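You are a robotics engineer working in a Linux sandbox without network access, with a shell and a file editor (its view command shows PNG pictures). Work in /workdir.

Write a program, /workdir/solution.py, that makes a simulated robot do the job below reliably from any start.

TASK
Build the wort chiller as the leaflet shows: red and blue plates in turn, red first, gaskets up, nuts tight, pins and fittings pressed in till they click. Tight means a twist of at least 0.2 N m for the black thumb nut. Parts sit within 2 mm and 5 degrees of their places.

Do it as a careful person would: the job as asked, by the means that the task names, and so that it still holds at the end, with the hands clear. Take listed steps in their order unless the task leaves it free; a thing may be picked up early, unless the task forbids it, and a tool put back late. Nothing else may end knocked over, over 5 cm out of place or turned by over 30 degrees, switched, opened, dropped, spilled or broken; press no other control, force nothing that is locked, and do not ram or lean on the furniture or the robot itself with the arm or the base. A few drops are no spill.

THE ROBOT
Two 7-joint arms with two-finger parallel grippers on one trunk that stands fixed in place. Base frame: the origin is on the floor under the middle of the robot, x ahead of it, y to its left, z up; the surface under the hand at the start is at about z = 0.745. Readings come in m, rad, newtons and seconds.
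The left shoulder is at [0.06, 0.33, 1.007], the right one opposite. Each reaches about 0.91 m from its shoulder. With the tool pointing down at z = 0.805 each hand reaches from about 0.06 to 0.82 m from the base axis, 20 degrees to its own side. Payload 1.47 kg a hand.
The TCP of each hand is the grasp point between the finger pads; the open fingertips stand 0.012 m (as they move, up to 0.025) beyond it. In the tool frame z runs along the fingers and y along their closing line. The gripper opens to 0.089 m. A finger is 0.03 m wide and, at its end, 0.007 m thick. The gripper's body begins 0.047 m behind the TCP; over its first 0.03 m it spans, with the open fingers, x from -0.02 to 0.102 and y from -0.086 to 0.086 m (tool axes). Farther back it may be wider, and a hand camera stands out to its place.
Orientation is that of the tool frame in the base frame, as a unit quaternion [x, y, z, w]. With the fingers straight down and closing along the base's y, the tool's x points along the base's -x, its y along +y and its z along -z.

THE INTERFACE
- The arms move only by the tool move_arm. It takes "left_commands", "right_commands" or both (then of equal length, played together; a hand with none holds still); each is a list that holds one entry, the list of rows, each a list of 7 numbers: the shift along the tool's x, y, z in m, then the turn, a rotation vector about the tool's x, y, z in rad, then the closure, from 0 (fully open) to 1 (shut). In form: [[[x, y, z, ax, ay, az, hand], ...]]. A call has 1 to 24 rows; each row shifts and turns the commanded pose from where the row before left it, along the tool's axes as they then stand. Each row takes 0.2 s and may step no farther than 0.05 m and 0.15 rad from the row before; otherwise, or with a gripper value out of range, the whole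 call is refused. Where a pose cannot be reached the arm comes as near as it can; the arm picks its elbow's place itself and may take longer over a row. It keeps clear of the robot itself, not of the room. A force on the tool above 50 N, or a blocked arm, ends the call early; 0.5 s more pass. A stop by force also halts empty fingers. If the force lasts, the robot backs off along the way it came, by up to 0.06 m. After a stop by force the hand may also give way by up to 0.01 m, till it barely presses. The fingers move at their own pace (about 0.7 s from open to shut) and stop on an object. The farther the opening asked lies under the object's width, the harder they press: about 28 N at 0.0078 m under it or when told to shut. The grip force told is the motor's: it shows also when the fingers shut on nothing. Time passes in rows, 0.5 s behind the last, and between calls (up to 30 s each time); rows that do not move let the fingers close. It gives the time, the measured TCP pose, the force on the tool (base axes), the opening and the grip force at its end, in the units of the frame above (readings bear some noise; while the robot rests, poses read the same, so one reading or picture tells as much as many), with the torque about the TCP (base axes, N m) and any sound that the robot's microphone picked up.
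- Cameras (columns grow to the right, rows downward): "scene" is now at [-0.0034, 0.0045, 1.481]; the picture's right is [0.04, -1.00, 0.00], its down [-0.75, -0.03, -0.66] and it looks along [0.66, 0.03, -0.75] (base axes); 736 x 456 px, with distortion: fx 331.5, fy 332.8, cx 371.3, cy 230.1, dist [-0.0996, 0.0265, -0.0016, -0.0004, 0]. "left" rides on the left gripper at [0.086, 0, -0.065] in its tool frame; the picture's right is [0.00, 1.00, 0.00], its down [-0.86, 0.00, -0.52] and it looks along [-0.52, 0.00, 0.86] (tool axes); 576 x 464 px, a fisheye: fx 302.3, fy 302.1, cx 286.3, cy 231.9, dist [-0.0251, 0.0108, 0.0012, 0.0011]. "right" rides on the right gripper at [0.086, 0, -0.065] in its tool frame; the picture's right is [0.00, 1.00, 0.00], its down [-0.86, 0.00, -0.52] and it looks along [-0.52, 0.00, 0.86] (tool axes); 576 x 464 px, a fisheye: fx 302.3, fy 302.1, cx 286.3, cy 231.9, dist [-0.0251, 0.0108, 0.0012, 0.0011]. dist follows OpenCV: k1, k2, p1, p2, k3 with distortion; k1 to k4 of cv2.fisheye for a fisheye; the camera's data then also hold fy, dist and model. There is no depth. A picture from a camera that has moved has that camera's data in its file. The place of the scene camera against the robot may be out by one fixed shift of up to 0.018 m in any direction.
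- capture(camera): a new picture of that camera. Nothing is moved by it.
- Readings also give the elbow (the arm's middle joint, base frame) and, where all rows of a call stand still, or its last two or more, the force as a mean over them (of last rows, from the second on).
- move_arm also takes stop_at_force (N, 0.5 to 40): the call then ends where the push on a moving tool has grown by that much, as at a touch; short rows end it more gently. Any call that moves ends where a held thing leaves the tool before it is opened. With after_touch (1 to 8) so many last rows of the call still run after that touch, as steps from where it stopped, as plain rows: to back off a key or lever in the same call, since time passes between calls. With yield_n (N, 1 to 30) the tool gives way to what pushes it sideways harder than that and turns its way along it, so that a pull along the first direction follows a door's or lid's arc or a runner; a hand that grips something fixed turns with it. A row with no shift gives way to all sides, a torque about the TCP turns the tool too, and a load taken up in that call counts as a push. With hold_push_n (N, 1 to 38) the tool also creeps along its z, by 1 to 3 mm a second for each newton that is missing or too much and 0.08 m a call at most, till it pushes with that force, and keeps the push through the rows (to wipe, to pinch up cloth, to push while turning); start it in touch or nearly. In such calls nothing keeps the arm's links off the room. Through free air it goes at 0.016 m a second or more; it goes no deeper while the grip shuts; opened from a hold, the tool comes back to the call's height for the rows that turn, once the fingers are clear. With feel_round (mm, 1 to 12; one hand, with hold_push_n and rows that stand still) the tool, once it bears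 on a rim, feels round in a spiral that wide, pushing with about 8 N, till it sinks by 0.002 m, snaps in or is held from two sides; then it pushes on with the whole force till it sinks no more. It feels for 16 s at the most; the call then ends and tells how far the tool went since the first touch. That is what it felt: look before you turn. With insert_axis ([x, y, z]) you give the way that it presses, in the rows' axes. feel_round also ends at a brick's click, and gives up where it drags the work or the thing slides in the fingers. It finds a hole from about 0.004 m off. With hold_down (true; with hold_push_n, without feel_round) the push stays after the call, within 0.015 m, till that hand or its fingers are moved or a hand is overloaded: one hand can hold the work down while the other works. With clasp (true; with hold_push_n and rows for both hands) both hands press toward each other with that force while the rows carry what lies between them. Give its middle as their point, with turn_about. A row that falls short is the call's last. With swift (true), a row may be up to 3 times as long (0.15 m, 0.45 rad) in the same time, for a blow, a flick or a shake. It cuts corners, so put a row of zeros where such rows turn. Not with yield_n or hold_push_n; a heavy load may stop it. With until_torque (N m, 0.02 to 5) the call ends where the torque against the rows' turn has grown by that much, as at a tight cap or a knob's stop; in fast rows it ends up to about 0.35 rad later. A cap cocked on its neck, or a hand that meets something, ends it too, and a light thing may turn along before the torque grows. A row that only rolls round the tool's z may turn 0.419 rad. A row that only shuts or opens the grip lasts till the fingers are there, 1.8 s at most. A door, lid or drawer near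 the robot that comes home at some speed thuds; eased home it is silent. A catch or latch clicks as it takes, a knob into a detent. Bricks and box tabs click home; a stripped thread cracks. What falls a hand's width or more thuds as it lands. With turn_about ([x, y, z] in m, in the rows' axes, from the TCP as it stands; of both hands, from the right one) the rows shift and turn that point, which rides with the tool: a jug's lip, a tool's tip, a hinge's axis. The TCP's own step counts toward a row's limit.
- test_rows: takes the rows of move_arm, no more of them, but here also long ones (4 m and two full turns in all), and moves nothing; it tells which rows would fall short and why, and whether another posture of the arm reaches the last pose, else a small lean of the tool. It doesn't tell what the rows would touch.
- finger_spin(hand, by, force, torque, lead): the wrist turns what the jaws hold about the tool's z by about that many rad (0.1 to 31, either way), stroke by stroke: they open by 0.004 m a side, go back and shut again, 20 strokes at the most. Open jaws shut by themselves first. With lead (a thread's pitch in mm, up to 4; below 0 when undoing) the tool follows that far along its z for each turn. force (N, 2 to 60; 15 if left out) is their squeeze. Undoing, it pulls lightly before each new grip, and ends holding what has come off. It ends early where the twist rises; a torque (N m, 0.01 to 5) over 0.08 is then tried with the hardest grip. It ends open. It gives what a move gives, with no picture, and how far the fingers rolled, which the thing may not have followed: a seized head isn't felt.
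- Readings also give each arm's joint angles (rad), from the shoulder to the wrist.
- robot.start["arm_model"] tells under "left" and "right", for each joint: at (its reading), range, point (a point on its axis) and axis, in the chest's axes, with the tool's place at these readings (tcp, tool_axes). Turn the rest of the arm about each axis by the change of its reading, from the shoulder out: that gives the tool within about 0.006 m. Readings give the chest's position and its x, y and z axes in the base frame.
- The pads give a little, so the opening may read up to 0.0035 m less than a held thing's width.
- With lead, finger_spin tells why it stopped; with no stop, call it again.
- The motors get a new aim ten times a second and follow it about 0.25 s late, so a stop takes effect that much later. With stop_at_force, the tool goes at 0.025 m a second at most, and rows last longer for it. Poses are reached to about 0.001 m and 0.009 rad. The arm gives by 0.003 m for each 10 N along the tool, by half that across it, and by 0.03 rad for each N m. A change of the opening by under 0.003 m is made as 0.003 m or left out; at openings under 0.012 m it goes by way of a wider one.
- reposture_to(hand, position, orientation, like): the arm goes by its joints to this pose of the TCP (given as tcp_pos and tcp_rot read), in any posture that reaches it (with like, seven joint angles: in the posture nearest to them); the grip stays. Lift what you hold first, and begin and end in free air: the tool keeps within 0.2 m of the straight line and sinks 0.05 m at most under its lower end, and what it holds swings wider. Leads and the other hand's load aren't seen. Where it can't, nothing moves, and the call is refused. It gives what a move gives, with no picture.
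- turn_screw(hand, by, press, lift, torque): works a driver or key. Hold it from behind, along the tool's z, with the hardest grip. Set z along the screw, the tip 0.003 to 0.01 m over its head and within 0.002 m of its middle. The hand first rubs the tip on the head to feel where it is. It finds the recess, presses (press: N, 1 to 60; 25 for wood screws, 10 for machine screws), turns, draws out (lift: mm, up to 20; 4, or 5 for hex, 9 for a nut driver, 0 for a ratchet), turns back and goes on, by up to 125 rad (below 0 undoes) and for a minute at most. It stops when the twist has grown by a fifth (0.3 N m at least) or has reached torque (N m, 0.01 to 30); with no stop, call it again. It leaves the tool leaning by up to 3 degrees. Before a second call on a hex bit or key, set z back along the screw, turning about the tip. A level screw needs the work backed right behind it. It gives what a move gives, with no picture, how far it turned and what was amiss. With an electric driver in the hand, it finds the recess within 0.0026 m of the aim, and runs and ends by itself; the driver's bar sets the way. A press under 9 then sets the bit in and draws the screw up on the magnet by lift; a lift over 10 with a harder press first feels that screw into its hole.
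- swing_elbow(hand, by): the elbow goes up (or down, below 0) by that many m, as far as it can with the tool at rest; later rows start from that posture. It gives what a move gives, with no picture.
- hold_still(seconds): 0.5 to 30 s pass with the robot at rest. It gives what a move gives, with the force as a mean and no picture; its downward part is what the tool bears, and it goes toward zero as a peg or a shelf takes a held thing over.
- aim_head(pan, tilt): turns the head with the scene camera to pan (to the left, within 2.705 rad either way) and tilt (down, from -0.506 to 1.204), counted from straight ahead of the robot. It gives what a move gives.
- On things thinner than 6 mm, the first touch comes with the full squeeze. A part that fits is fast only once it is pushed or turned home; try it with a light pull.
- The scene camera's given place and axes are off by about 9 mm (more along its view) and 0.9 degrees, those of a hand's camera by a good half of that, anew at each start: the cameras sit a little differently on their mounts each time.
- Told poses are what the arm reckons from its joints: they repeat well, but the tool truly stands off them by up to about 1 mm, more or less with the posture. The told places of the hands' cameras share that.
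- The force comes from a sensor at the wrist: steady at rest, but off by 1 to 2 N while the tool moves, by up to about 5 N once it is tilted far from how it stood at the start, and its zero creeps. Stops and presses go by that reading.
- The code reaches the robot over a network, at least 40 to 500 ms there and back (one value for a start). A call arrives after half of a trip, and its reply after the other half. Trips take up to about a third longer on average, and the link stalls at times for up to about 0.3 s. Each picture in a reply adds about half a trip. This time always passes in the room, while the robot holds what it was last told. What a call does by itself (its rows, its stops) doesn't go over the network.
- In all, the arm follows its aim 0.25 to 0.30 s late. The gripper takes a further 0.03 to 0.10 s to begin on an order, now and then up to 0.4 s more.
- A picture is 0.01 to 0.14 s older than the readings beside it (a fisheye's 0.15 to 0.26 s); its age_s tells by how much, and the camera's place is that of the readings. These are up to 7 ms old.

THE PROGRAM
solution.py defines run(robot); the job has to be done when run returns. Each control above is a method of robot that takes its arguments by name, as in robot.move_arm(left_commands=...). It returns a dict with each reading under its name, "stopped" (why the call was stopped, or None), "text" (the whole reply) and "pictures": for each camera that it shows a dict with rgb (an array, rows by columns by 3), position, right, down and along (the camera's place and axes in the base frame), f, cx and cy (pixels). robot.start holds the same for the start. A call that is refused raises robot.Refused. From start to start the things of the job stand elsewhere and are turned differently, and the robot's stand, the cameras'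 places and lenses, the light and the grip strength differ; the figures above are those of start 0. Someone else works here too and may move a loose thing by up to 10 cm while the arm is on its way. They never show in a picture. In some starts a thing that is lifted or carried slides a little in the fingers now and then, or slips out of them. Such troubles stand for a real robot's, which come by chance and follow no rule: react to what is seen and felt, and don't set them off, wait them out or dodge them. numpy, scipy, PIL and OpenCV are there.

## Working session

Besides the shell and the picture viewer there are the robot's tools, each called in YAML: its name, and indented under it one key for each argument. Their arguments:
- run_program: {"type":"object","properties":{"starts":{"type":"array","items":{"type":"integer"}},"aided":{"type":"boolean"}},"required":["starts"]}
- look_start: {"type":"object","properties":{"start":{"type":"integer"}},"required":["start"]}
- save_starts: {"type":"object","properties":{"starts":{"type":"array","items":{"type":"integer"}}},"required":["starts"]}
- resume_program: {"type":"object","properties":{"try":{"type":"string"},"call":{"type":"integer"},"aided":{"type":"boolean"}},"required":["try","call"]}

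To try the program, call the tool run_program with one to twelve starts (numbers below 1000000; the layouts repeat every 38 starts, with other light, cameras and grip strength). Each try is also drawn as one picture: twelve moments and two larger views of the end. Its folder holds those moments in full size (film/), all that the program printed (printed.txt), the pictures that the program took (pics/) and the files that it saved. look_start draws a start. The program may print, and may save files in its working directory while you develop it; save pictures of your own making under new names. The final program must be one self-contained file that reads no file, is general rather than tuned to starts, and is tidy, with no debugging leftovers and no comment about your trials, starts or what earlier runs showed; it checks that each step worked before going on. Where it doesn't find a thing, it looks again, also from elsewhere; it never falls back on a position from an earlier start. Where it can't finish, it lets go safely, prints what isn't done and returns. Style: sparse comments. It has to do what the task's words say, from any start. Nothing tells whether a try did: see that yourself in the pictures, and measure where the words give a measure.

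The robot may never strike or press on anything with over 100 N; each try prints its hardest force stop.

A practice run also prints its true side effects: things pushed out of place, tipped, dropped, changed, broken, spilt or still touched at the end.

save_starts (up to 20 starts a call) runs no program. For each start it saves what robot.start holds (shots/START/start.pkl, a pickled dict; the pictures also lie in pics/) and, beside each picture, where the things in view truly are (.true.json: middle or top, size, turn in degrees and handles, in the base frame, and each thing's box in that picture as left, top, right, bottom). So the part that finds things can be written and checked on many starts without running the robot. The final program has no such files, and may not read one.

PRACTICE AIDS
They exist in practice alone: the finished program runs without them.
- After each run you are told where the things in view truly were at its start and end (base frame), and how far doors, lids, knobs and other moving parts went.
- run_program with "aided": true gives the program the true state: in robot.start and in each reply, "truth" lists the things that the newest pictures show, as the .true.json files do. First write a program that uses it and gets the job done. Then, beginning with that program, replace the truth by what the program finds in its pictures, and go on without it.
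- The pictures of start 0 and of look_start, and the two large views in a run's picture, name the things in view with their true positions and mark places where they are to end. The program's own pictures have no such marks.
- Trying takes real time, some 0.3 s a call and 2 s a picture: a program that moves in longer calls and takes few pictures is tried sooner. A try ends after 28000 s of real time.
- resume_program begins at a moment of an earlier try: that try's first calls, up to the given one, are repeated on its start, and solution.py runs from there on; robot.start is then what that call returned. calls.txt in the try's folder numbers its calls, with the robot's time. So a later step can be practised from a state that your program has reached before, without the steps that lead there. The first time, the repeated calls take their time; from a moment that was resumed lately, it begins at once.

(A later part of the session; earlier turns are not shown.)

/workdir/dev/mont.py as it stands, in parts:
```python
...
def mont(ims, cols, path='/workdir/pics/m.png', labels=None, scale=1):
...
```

```bash
cd /workdir/dev; cat dv.py x0.py build.sh
```

```text
import pickle, sys, time, json, glob
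for _f in sorted(glob.glob('/workdir/dev/p[0-9]*_*.py')): exec(compile(open(_f).read(),_f,'exec'))
from mont import mont
np.set_printoptions(precision=3, suppress=True, linewidth=160)
NOM=Pose((0.0863,0,-0.0648),np.array([[0,1,0],[-0.8557,0,-0.5175],[-0.5175,0,0.8557]]).T/1.0)
u,_,vt=np.linalg.svd(NOM.R); NOM.R=u@vt
def draw(view, traces, scale=2, gamma=0.8):
    im=cv2.resize((255*(view.data['rgb']/255.)**gamma).astype(np.uint8),None,fx=scale,fy=scale,interpolation=cv2.INTER_CUBIC)
    for t in traces:
        if not len(t): continue
        for u,g in zip(view.project(t.part.pose(t.local)),t.agreement()):
            x,y=np.round((u+0.5)*scale-1).astype(int)
            im[y:y+2,x:x+2]=(0,255,0) if g else (255,0,255)
    return im
def truth(s):
    d={}
    for c in ['scene','left','right']:
        for t in json.load(open(f'/workdir/shots/{s%38}/pics/000_{c}.true.json'))['things']: d[(t['name'],tuple(t['centre']))]=t
    K={'chiller base':'base','red chiller plate':'red plate','blue chiller plate':'blue plate','chiller cover plate':'cover','brass guide pin':'pin','black thumb nut':'nut'}
    return [Part(K[t['name']],flat(*t['centre'][:2],t['foot_top_z'][0],np.radians(t['yaw']))) for t in d.values()]
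def oldview(c,mount=NOM):
    return View(c,Pose(c['tcp'],told_pose(c).R@NOM.R.T),mount,c['gap'])
from scipy.spatial import cKDTree
def regress(fn, x0, pairs, others, free, prior=1.0, reaches=(4,3,2.5,2.5), bias=True):
    """fit shape parameters (mm) together with the freedoms; fn(params, view) -> shape"""
    x=np.array(x0,float); b=0.
    for reach in reaches:
        for v,p in pairs: p.shape=fn(x,v)
        if free: refine(pairs,others,free,[reach])
        n=len(x)+1; N=n+6*len(free); rows=[]
        for v,p in pairs:
            t=Trace(v,p,others,2.0)
            if len(t)<6: continue
            t.measure(reach); r,g=t.residual(); eye=p.pose.inv()(v.pose.p); step=max(2.0*norm(p.pose.p-v.pose.p)/v.focal[0],0.8*MM)
            pts=lambda sh: np.vstack([s.edges(eye,step)[0] for s in sh if s.traced])
            A=pts(p.shape); idx=cKDTree(A).query(t.local)[1]; J=np.zeros((len(t),N))
            for k in range(len(x)):
                B=pts(fn(x+1e-7*np.eye(len(x))[k],v))
                if len(B)!=len(A): B=2*A-pts(fn(x-1e-7*np.eye(len(x))[k],v))
                J[:,k]=(((B-A)[idx]/1e-7)@p.pose.R.T*g).sum(1)
            J[:,len(x)]=-1*bias
            for k,f in enumerate(free):
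                j=f.jacobian(t,g)
                if j is not None: J[:,n+6*k:n+6*k+6]=j
            rows.append((J,r,t.weight))
        J,r,w0=(np.concatenate(a) for a in zip(*rows))
        P=np.r_[[1/prior**2]*len(x),10,np.concatenate([f.sigma**-2 for f in free]+[[]])]; X=np.r_[x-x0,0,np.concatenate([f.x for f in free]+[[]])]
        d=np.zeros(N)
        for it in range(5):
            w=0.5*w0/(1+((r+J@d)/(0.2*reach))**2); H=J.T@(J*w[:,None])+np.diag(P); d=-np.linalg.solve(H,J.T@(w*r)+P*X)
        x=x+d[:len(x)]; b=d[len(x)]
        for k,f in enumerate(free): f.x=f.x+d[n+6*k:n+6*k+6]; f.apply()
    for v,p in pairs: p.shape=fn(x,v)
    print('params',x,'sd',np.sqrt(np.diag(np.linalg.inv(H)))[:len(x)],'bias %.2f med %.2f n %d'%(b,np.median(abs(r+J@d)[w0>.3]),len(r)))
    return x
import pickle, time
np.set_printoptions(precision=4, suppress=True, linewidth=200)
D = np.radians
G0={'left':([79.041,-2.532,-63.025],[-6.242,-4.302,1.8]),'right':([88.965,-2.008,-65.707],[0.754,-8.461,-10.058])}
def setup(robot):
    arms=[]
    if 'arm_model' not in robot.start:
        robot.start['arm_model']=pickle.load(open('/workdir/shots/0/start.pkl','rb'))['arm_model']
    for side in ('left','right'):
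        a=Arm(robot,side); p,r=G0[side]; a.mount=Pose(np.array(p)*MM,NOMINAL_MOUNT.R@exp_rot(np.array(r)*MM)); arms.append(a)
    return arms
def world0():
    T=0.745
    W={'base':Part('base',flat(.676,.007,T,D(-75))),'cover':Part('cover',flat(.783,-.25,T,D(-96))),'holder':Part('holder',flat(.6267,.2732,T,D(-87.8))),
       'pin0':Part('pin',flat(.627,.274,.751)),'pin1':Part('pin',flat(.625,.329,.751))}
    W['thermo']=Part('thermometer',W['holder'].pose@flat(.055,0,.029))
    for i,p in enumerate([(0.538,0.097),(0.582,0.149),(0.563,0.263),(0.562,0.339)]): W['nut%d'%i]=Part('nut',flat(*p,T))
    for i,p in enumerate([(0.774,0.213,5),(0.76,0.383,5),(0.598,-0.245,1),(0.6,-0.33,1)]): W['red%d'%i]=Part('red plate',flat(*p[:2],.76,D(p[2])))
    for i,p in enumerate([(0.767,0.298,5),(0.754,0.467,5),(0.597,-0.16,1),(0.602,-0.415,1)]): W['blue%d'%i]=Part('blue plate',flat(*p[:2],.76,D(p[2])))
    W['rf0']=Part('red fitting',flat(.6175,.4173,T))
    return W
SHOTS=[]
def snap(a,name=''):
    v=a.look(); SHOTS.append(dict(v.data,tcp=v.tool.p,gap=v.gap,side=a.side,name=name)); pickle.dump(SHOTS,open('shots.pkl','wb')); return v
def jump(a,p,az,lean=0):
    g=p if isinstance(p,Pose) else Pose(p,pointing(D(az),D(lean))); q=a.posture(g); assert q is not None,('no posture',g.p,az,lean); a.jump(g,q); say(a,'jump')
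def say(a,name,full=False):
    e=(a.pose.p-a.aim.p)*1000
    print(name,a.side,'p',a.pose.p,'err',e.round(1),(log_rot(a.pose.R@a.aim.R.T)*1000).round(1),'F',a.force,'gap',a.gap,a.stopped)
    extra=[l for l in a.text.split('\n') if not l.startswith(('left_','right_','time_s','chest','head pan'))]
    if extra: print('    |',' | '.join(extra))
def fit(v,part,W,sig=(3,3,.3,.1,.1,2),reaches=(8,4,2.5,2.5)):
    p0=part.pose; f=Freedom(part.pose,sig,[(part,'pose')]); tr=refine([(x,part) for x in (v if isinstance(v,list) else [v])],list(W.values()),[f],reaches)
    print('fit',part.kind,part.pose.p,'d',((part.pose.p-p0.p)*1000).round(2),'yaw %.2f tilt %.2f'%(np.degrees(part.pose.yaw),np.degrees(part.pose.tilt)),quality(tr))
class Log:
    def __init__(s,r): s.r=r; s.start=r.start; s.Refused=r.Refused; s.n=0
    def __getattr__(s,name):
        def f(**k):
            t0=time.time(); r=getattr(s.r,name)(**k); s.n+=1; open('times.txt','a').write('%d %s real %.1f sim %.1f\n'%(s.n,name,time.time()-t0,r.get('time_s',0)))
            extra=[l for l in r['text'].split('\n') if l.strip() and not l.startswith(('left_','right_','time_s','chest','head pan')) and 'joints allow' not in l]
            if name!='capture' and (extra or r.get('stopped')): print('   #%d'%s.n,name,'>>',' | '.join(extra).replace('the force on the tool changed by as much as was asked; the commanded pose now lies on the row\'s line, as far along as the tool got','FORCE'))
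            return r
        return f
def say(a,name,full=False):
    e=(a.pose.p-a.aim.p)*1000
    print(name,a.side[0],a.pose.p,'err',e.round(1),(log_rot(a.pose.R@a.aim.R.T)*1000).round(0),'F',a.force,'gap',a.gap)
def sync(a): a.aim=a.pose
def settle(A,goal,tries=3):
    A.move(goal); A.rest()
    for _ in range(tries):
        e=(goal.p-A.pose.p)*[1,1,0]
        if norm(e)<0.0004: break
        A.move(A.aim.shifted(e*0.7)); A.rest()
def built(robot):
    robot=Log(robot); L,R=setup(robot); W=world0(); base=W['base']; base.pose=flat(.6752,.0085,.7445,D(-75.1))
    W['pin0'].pose=base.pose@flat(-PIN_X,0,0.012); W['pin1'].pose=base.pose@flat(PIN_X,0,0.012)
    for k,n in enumerate(['red2','blue2','red0','blue0','red1','blue1','red3','blue3']): W[n].pose=base.pose@flat(0,0,BASE_H+k*PLATE_H)
    W['cover'].pose=base.pose@flat(0,0,BASE_H+8*PLATE_H)
    return robot,L,R,W
def spin(A,**k):
    t=A.robot.hold_still(seconds=0.5)['time_s']
    r=A.read(A.robot.finger_spin(hand=A.side,**k)); say(A,'spin %s'%k); print('   took',r['time_s']-t,'q7',A.q[6],'M',r[A.side+'_moment'])
def take_nut(L,nut,W,az,lean,az2,ij,h=0.008):
    base=W['base']; Rg=pointing(D(az),D(lean))
    grasp=lambda: Pose(nut.pose.p+UP*0.0105-Rg[:,2]*0.019,Rg)
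    L.grip(0.04); jump(L,grasp().raised(0.1),0); L.move(grasp().raised(0.05)); v=snap(L,'nut'); fit(v,nut,W,(3,3,.3,.1,.1,.01))
    L.move(grasp(),stop_at_force=6); L.grip(0); say(L,'shut'); held=L.pose.inv()@nut.pose
    L.move(L.aim.raised(0.13))
    seat=lambda: flat(*base.pose((ij[0]*STUD_X,ij[1]*STUD_Y,STUD_TOP)),nut.pose.yaw+D(az2-az))
    s=seat(); jump(L,s.raised(0.04)@held.inv(),0); nut.pose=L.pose@held; v=snap(L,'over'); fit(v,W['cover'],W); fit(v,base,W,(1,1,.3,.1,.1,.3)); fit(v,nut,W,(1,1,1,1,1,.01)); held=v.tool.inv()@nut.pose
    goal=Pose(base.pose((ij[0]*STUD_X,ij[1]*STUD_Y,STUD_TOP))-L.aim.R@held.p,L.aim.R)
    settle(L,goal.raised(0.005)); snap(L,'near')
    L.move(L.aim.raised(-0.03),stop_at_force=4); say(L,'touch'); print('depth',(goal.p-L.pose.p)*1000); snap(L,'touch')
    return goal,held
def strokes(A,foot,lean,a0,a1,pitch=0.0026,n=30,torque=0.3,floor=0.8125):
    foot=foot.copy(); up=0.0105+0.005*np.sin(D(lean))
    at=lambda a,dz=0: Pose(foot+UP*(up+dz)-pointing(a,D(lean))[:,2]*0.019,pointing(a,D(lean)))
    total=0
    for k in range(n):
        A.grip(0.033); sync(A) if A.stopped else 0
        cur=np.arctan2(A.aim.R[0,1],-A.aim.R[1,1])
        A.move(*[at(a) for a in np.linspace(cur,D(a0),int(abs(cur-D(a0))/0.125)+2)[1:]])
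        A.grip(0); g=A.gap; f0=A.force
        A.move(*[at(a,max((a-D(a0))/2/PI*pitch,floor-foot[2])) for a in np.linspace(D(a0),D(a1),int(D(a0-a1)/0.125)+2)[1:]],until_torque=torque)
        st=A.stopped; m=A.last_moment
        cur=np.arctan2(A.pose.R[0,1],-A.pose.R[1,1]); total+=D(a0)-cur
        foot[2]=max(foot[2]-(D(a0)-cur)/2/PI*pitch,floor)
        print('stroke',k,'total %.2f'%total,'gap',g,'F0',f0,'F',A.force,'M',m,'z %.4f'%foot[2],'err',((A.pose.p-A.aim.p)*1000).round(1))
        if st: break
    A.grip(0.035); sync(A)
_read=Arm.read
def _r(s,reply,aim=None):
    s.last_moment=reply[s.side+'_moment']; return _read(s,reply,aim)
Arm.read=_r
#!/bin/bash
# build.sh [extra files]: solution.py = p*_*.py (+ extras)
cd /workdir/dev
python - "$@" <<'PY'
import glob,sys
fs=sorted(glob.glob('p[0-9]*_*.py'))+sys.argv[1:]
open('/workdir/solution.py','w').write('\n\n\n'.join(open(f).read().strip('\n') for f in fs)+'\n')
PY
python -m py_compile /workdir/solution.py && wc -l /workdir/solution.py
```

```bash
cd /workdir/dev; cat mont.py; python - <<'E'
from dv import *
s=pickle.load(open('/workdir/shots/5/start.pkl','rb'))
print(s.keys()); print(s['pictures']['left'].keys())
print(s['arm_model']['left'])
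ims=[s['pictures'][c]['rgb'] for c in ('scene','left','right')]
H=470
big=np.zeros((930,1160,3),np.uint8)
big[:456,:736]=ims[0]; big[466:930,:576]=ims[1]; big[466:930,580:1156]=ims[2]
cv2.imwrite('/workdir/pics/m.png',big[...,::-1])
E
```

```text
import cv2, numpy as np
def mont(ims, cols, path='/workdir/pics/m.png', labels=None, scale=1):
    out=[]
    h=max(i.shape[0] for i in ims); w=max(i.shape[1] for i in ims)
    for k,im in enumerate(ims):
        if im.ndim==2: im=np.dstack([im]*3)
        c=np.zeros((h,w,3),np.uint8); c[:im.shape[0],:im.shape[1]]=np.clip(im,0,255)
        if scale!=1: c=cv2.resize(c,None,fx=scale,fy=scale,interpolation=cv2.INTER_CUBIC if scale>1 else cv2.INTER_AREA)
        if labels is not None: cv2.putText(c,str(labels[k]),(4,16),0,0.55,(255,255,0),2)
        out.append(c)
    while len(out)%cols: out.append(out[0]*0)
    cv2.imwrite(path,np.vstack([np.hstack(out[i:i+cols]) for i in range(0,len(out),cols)])[...,::-1])
from lib0 import project, rays, on_plane
def ortho(c, o, ex, ey, xr, yr, res=0.0002, grid=0.01):
    xs=np.arange(xr[0],xr[1],res); ys=np.arange(yr[1],yr[0],-res)
    X,Y=np.meshgrid(xs,ys)
    P=np.asarray(o)+X[...,None]*np.asarray(ex)+Y[...,None]*np.asarray(ey)
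    uv=project(c,P.reshape(-1,3)).reshape(*X.shape,2).astype(np.float32)
    im=cv2.remap(np.ascontiguousarray(c['rgb']),uv[...,0],uv[...,1],cv2.INTER_CUBIC)
    if grid:
        for gx in np.arange(np.ceil(xr[0]/grid),xr[1]/grid)*grid:
            for gy in np.arange(np.ceil(yr[0]/grid),yr[1]/grid)*grid:
                u,v=int(round((gx-xr[0])/res)),int(round((yr[1]-gy)/res))
                cv2.drawMarker(im,(u,v),(0,255,0) if abs(gx)>1e-6 and abs(gy)>1e-6 else (255,0,255),cv2.MARKER_CROSS,5)
    return im
def top(c,x,y,z,yaw,xr,yr,**k):
    a=np.radians(yaw)
    return ortho(c,[x,y,z],[np.cos(a),np.sin(a),0],[-np.sin(a),np.cos(a),0],xr,yr,**k)
def side(c,x,y,z,xr,yr,**k):
    d=np.array([x,y,0])-c['position']*[1,1,0]; d/=np.linalg.norm(d)
    return ortho(c,[x,y,z],[d[1],-d[0],0],[0,0,1],xr,yr,**k)
dict_keys(['stopped', 'text', 'time_s', 'left_tcp_pos', 'left_tcp_rot', 'left_contact_force', 'left_moment', 'left_finger_gap', 'left_grasp_force', 'left_joint angles', 'left_elbow', 'right_tcp_pos', 'right_tcp_rot', 'right_contact_force', 'right_moment', 'right_finger_gap', 'right_grasp_force', 'right_joint angles', 'right_elbow', 'chest position', 'chest axes', 'head pan, tilt', 'pictures', 'arm_model'])
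dict_keys(['position', 'right', 'down', 'along', 'f', 'cx', 'cy', 'fy', 'dist', 'model', 'age_s', 'rgb'])
{'at': [-1.06762, -0.73845, 0.52063, 2.18306, 0.34191, 1.62368, 2.49408], 'range': [[-3.05433, 3.05433], [-2.02458, 2.05949], [-3.05433, 3.05433], [-0.05236, 3.15905], [-3.05433, 3.05433], [-1.65806, 3.10669], [-3.05433, 3.05433]], 'point': [[0.06, 0.33, 0.0], [0.06, 0.33, 0.0], [-0.0351, 0.1572, 0.2167], [0.004, 0.1741, 0.2473], [0.2894, 0.3575, 0.3383], [0.2894, 0.3575, 0.3383], [0.35, 0.4033, 0.2413]], 'axis': [[0.0, 0.0, -1.0], [-0.8761, 0.4821, 0.0], [0.3245, 0.5897, -0.7396], [-0.5826, 0.7406, 0.3348], [-0.7963, -0.6026, -0.0527], [-0.6034, 0.7974, 0.0], [0.0001, 0.0001, 1.0]], 'slides': [False, False, False, False, False, False, False], 'tcp': [0.35, 0.4033, 0.0915], 'tool_axes': [[-1.0, -0.0003, 0.0001], [-0.0003, 1.0, -0.0001], [-0.0001, -0.0001, -1.0]]}
```

View /workdir/pics/m.png

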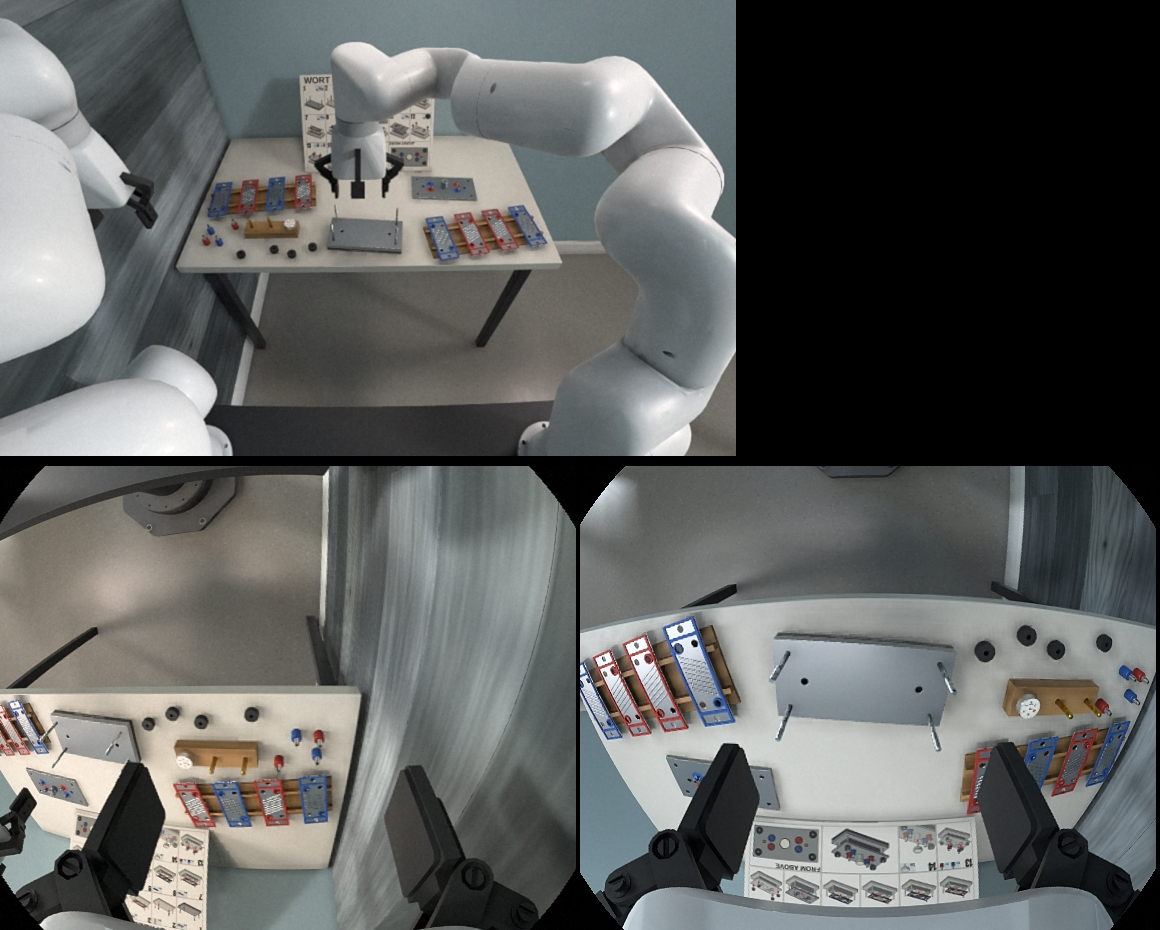

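```bash
cd /workdir/dev; python - <<'E'
from dv import *
ims=[]
for i in range(38):
    s=pickle.load(open(f'/workdir/shots/{i}/start.pkl','rb'))
    ims.append(s['pictures']['right']['rgb'])
mont(ims,7,labels=list(range(38)),scale=0.45)
E
ls /workdir/shots | wc -l; cat /workdir/shots/5/pics/000_right.true.json | head -c 1500
```

```text
38
{"time_s": 0.0, "things": [{"name": "chiller base", "centre": [0.599, 0.018, 0.789], "size": [0.2, 0.1, 0.089], "yaw": -95.0, "tilt": 0, "foot_top_z": [0.745, 0.834], "box": [190, 166, 377, 285]}, {"name": "red chiller plate", "centre": [0.776, 0.212, 0.762], "size": [0.15, 0.052, 0.004], "yaw": 7.0, "tilt": 0, "foot_top_z": [0.76, 0.764], "box": [387, 281, 413, 348]}, {"name": "blue chiller plate", "centre": [0.585, -0.189, 0.762], "size": [0.15, 0.052, 0.004], "yaw": 9.0, "tilt": 0, "foot_top_z": [0.76, 0.764], "box": [79, 145, 159, 262]}, {"name": "red chiller plate", "centre": [0.756, 0.38, 0.762], "size": [0.15, 0.052, 0.004], "yaw": 7.0, "tilt": 0, "foot_top_z": [0.76, 0.764], "box": [470, 261, 518, 331]}, {"name": "blue chiller plate", "centre": [0.766, 0.296, 0.762], "size": [0.15, 0.052, 0.004], "yaw": 7.0, "tilt": 0, "foot_top_z": [0.76, 0.764], "box": [441, 270, 478, 327]}, {"name": "red chiller plate", "centre": [0.613, -0.357, 0.762], "size": [0.15, 0.052, 0.004], "yaw": 9.0, "tilt": 0, "foot_top_z": [0.76, 0.764], "box": [12, 178, 73, 272]}, {"name": "blue chiller plate", "centre": [0.627, -0.441, 0.762], "size": [0.15, 0.052, 0.004], "yaw": 9.0, "tilt": 0, "foot_top_z": [0.76, 0.764], "box": [-11, 190, 43, 276]}, {"name": "red chiller plate", "centre": [0.599, -0.273, 0.762], "size": [0.15, 0.052, 0.004], "yaw": 9.0, "tilt": 0, "foot_top_z": [0.76, 0.764], "box": [41, 161, 111, 268]}, {"name": "blue chiller plate", "centre":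 [0.746, 0.465, 0.762], "size": [0.15
```

View /workdir/pics/m.png

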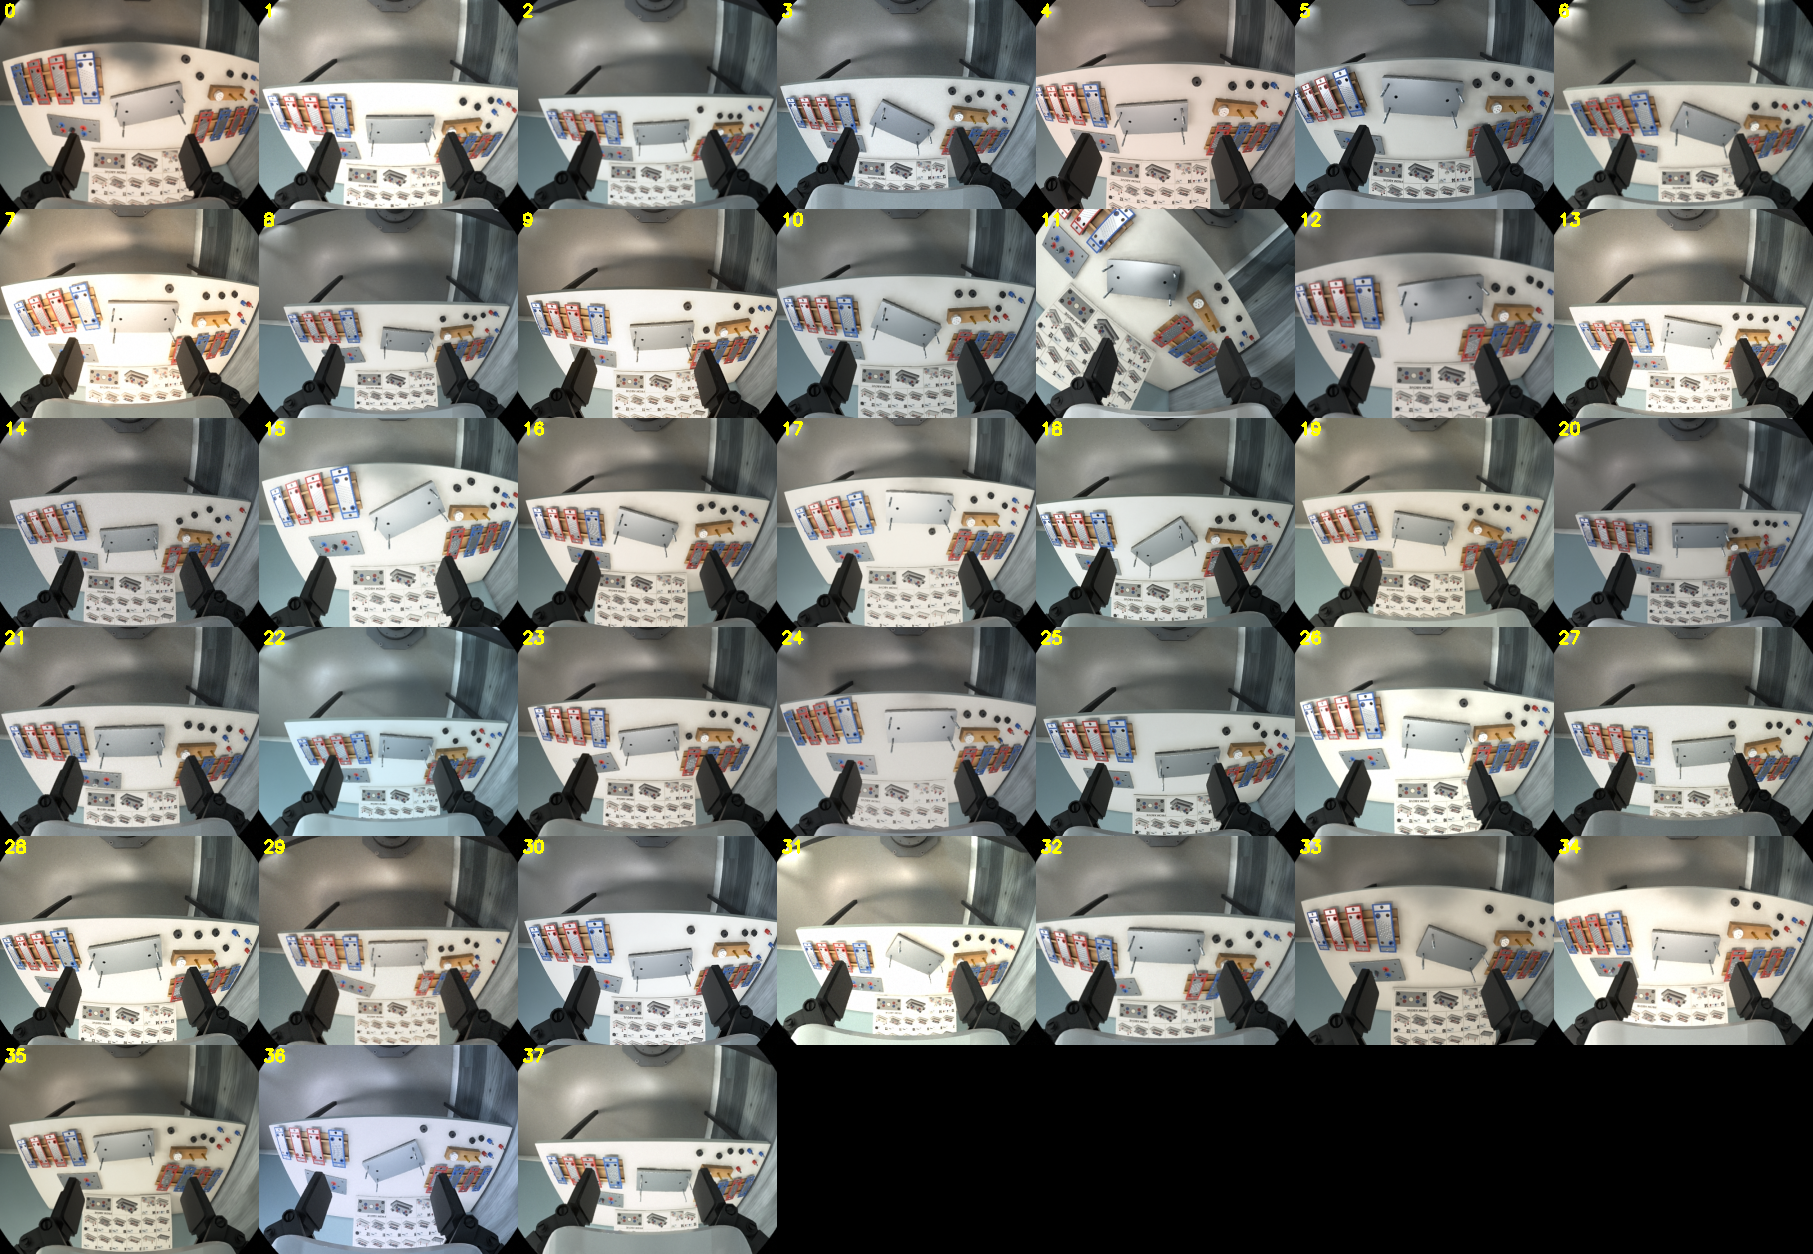

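```bash
cd /workdir; cat > solution.py <<'E'
import time, os
def run(robot):
    t0=time.time(); print('begin %.1f'%t0, os.cpu_count())
    for k in range(3):
        r=robot.hold_still(seconds=15); print('%.1f'%(time.time()-t0), r['time_s'])
    print('end %.1f'%time.time())
E
```

```text
(no output)
```

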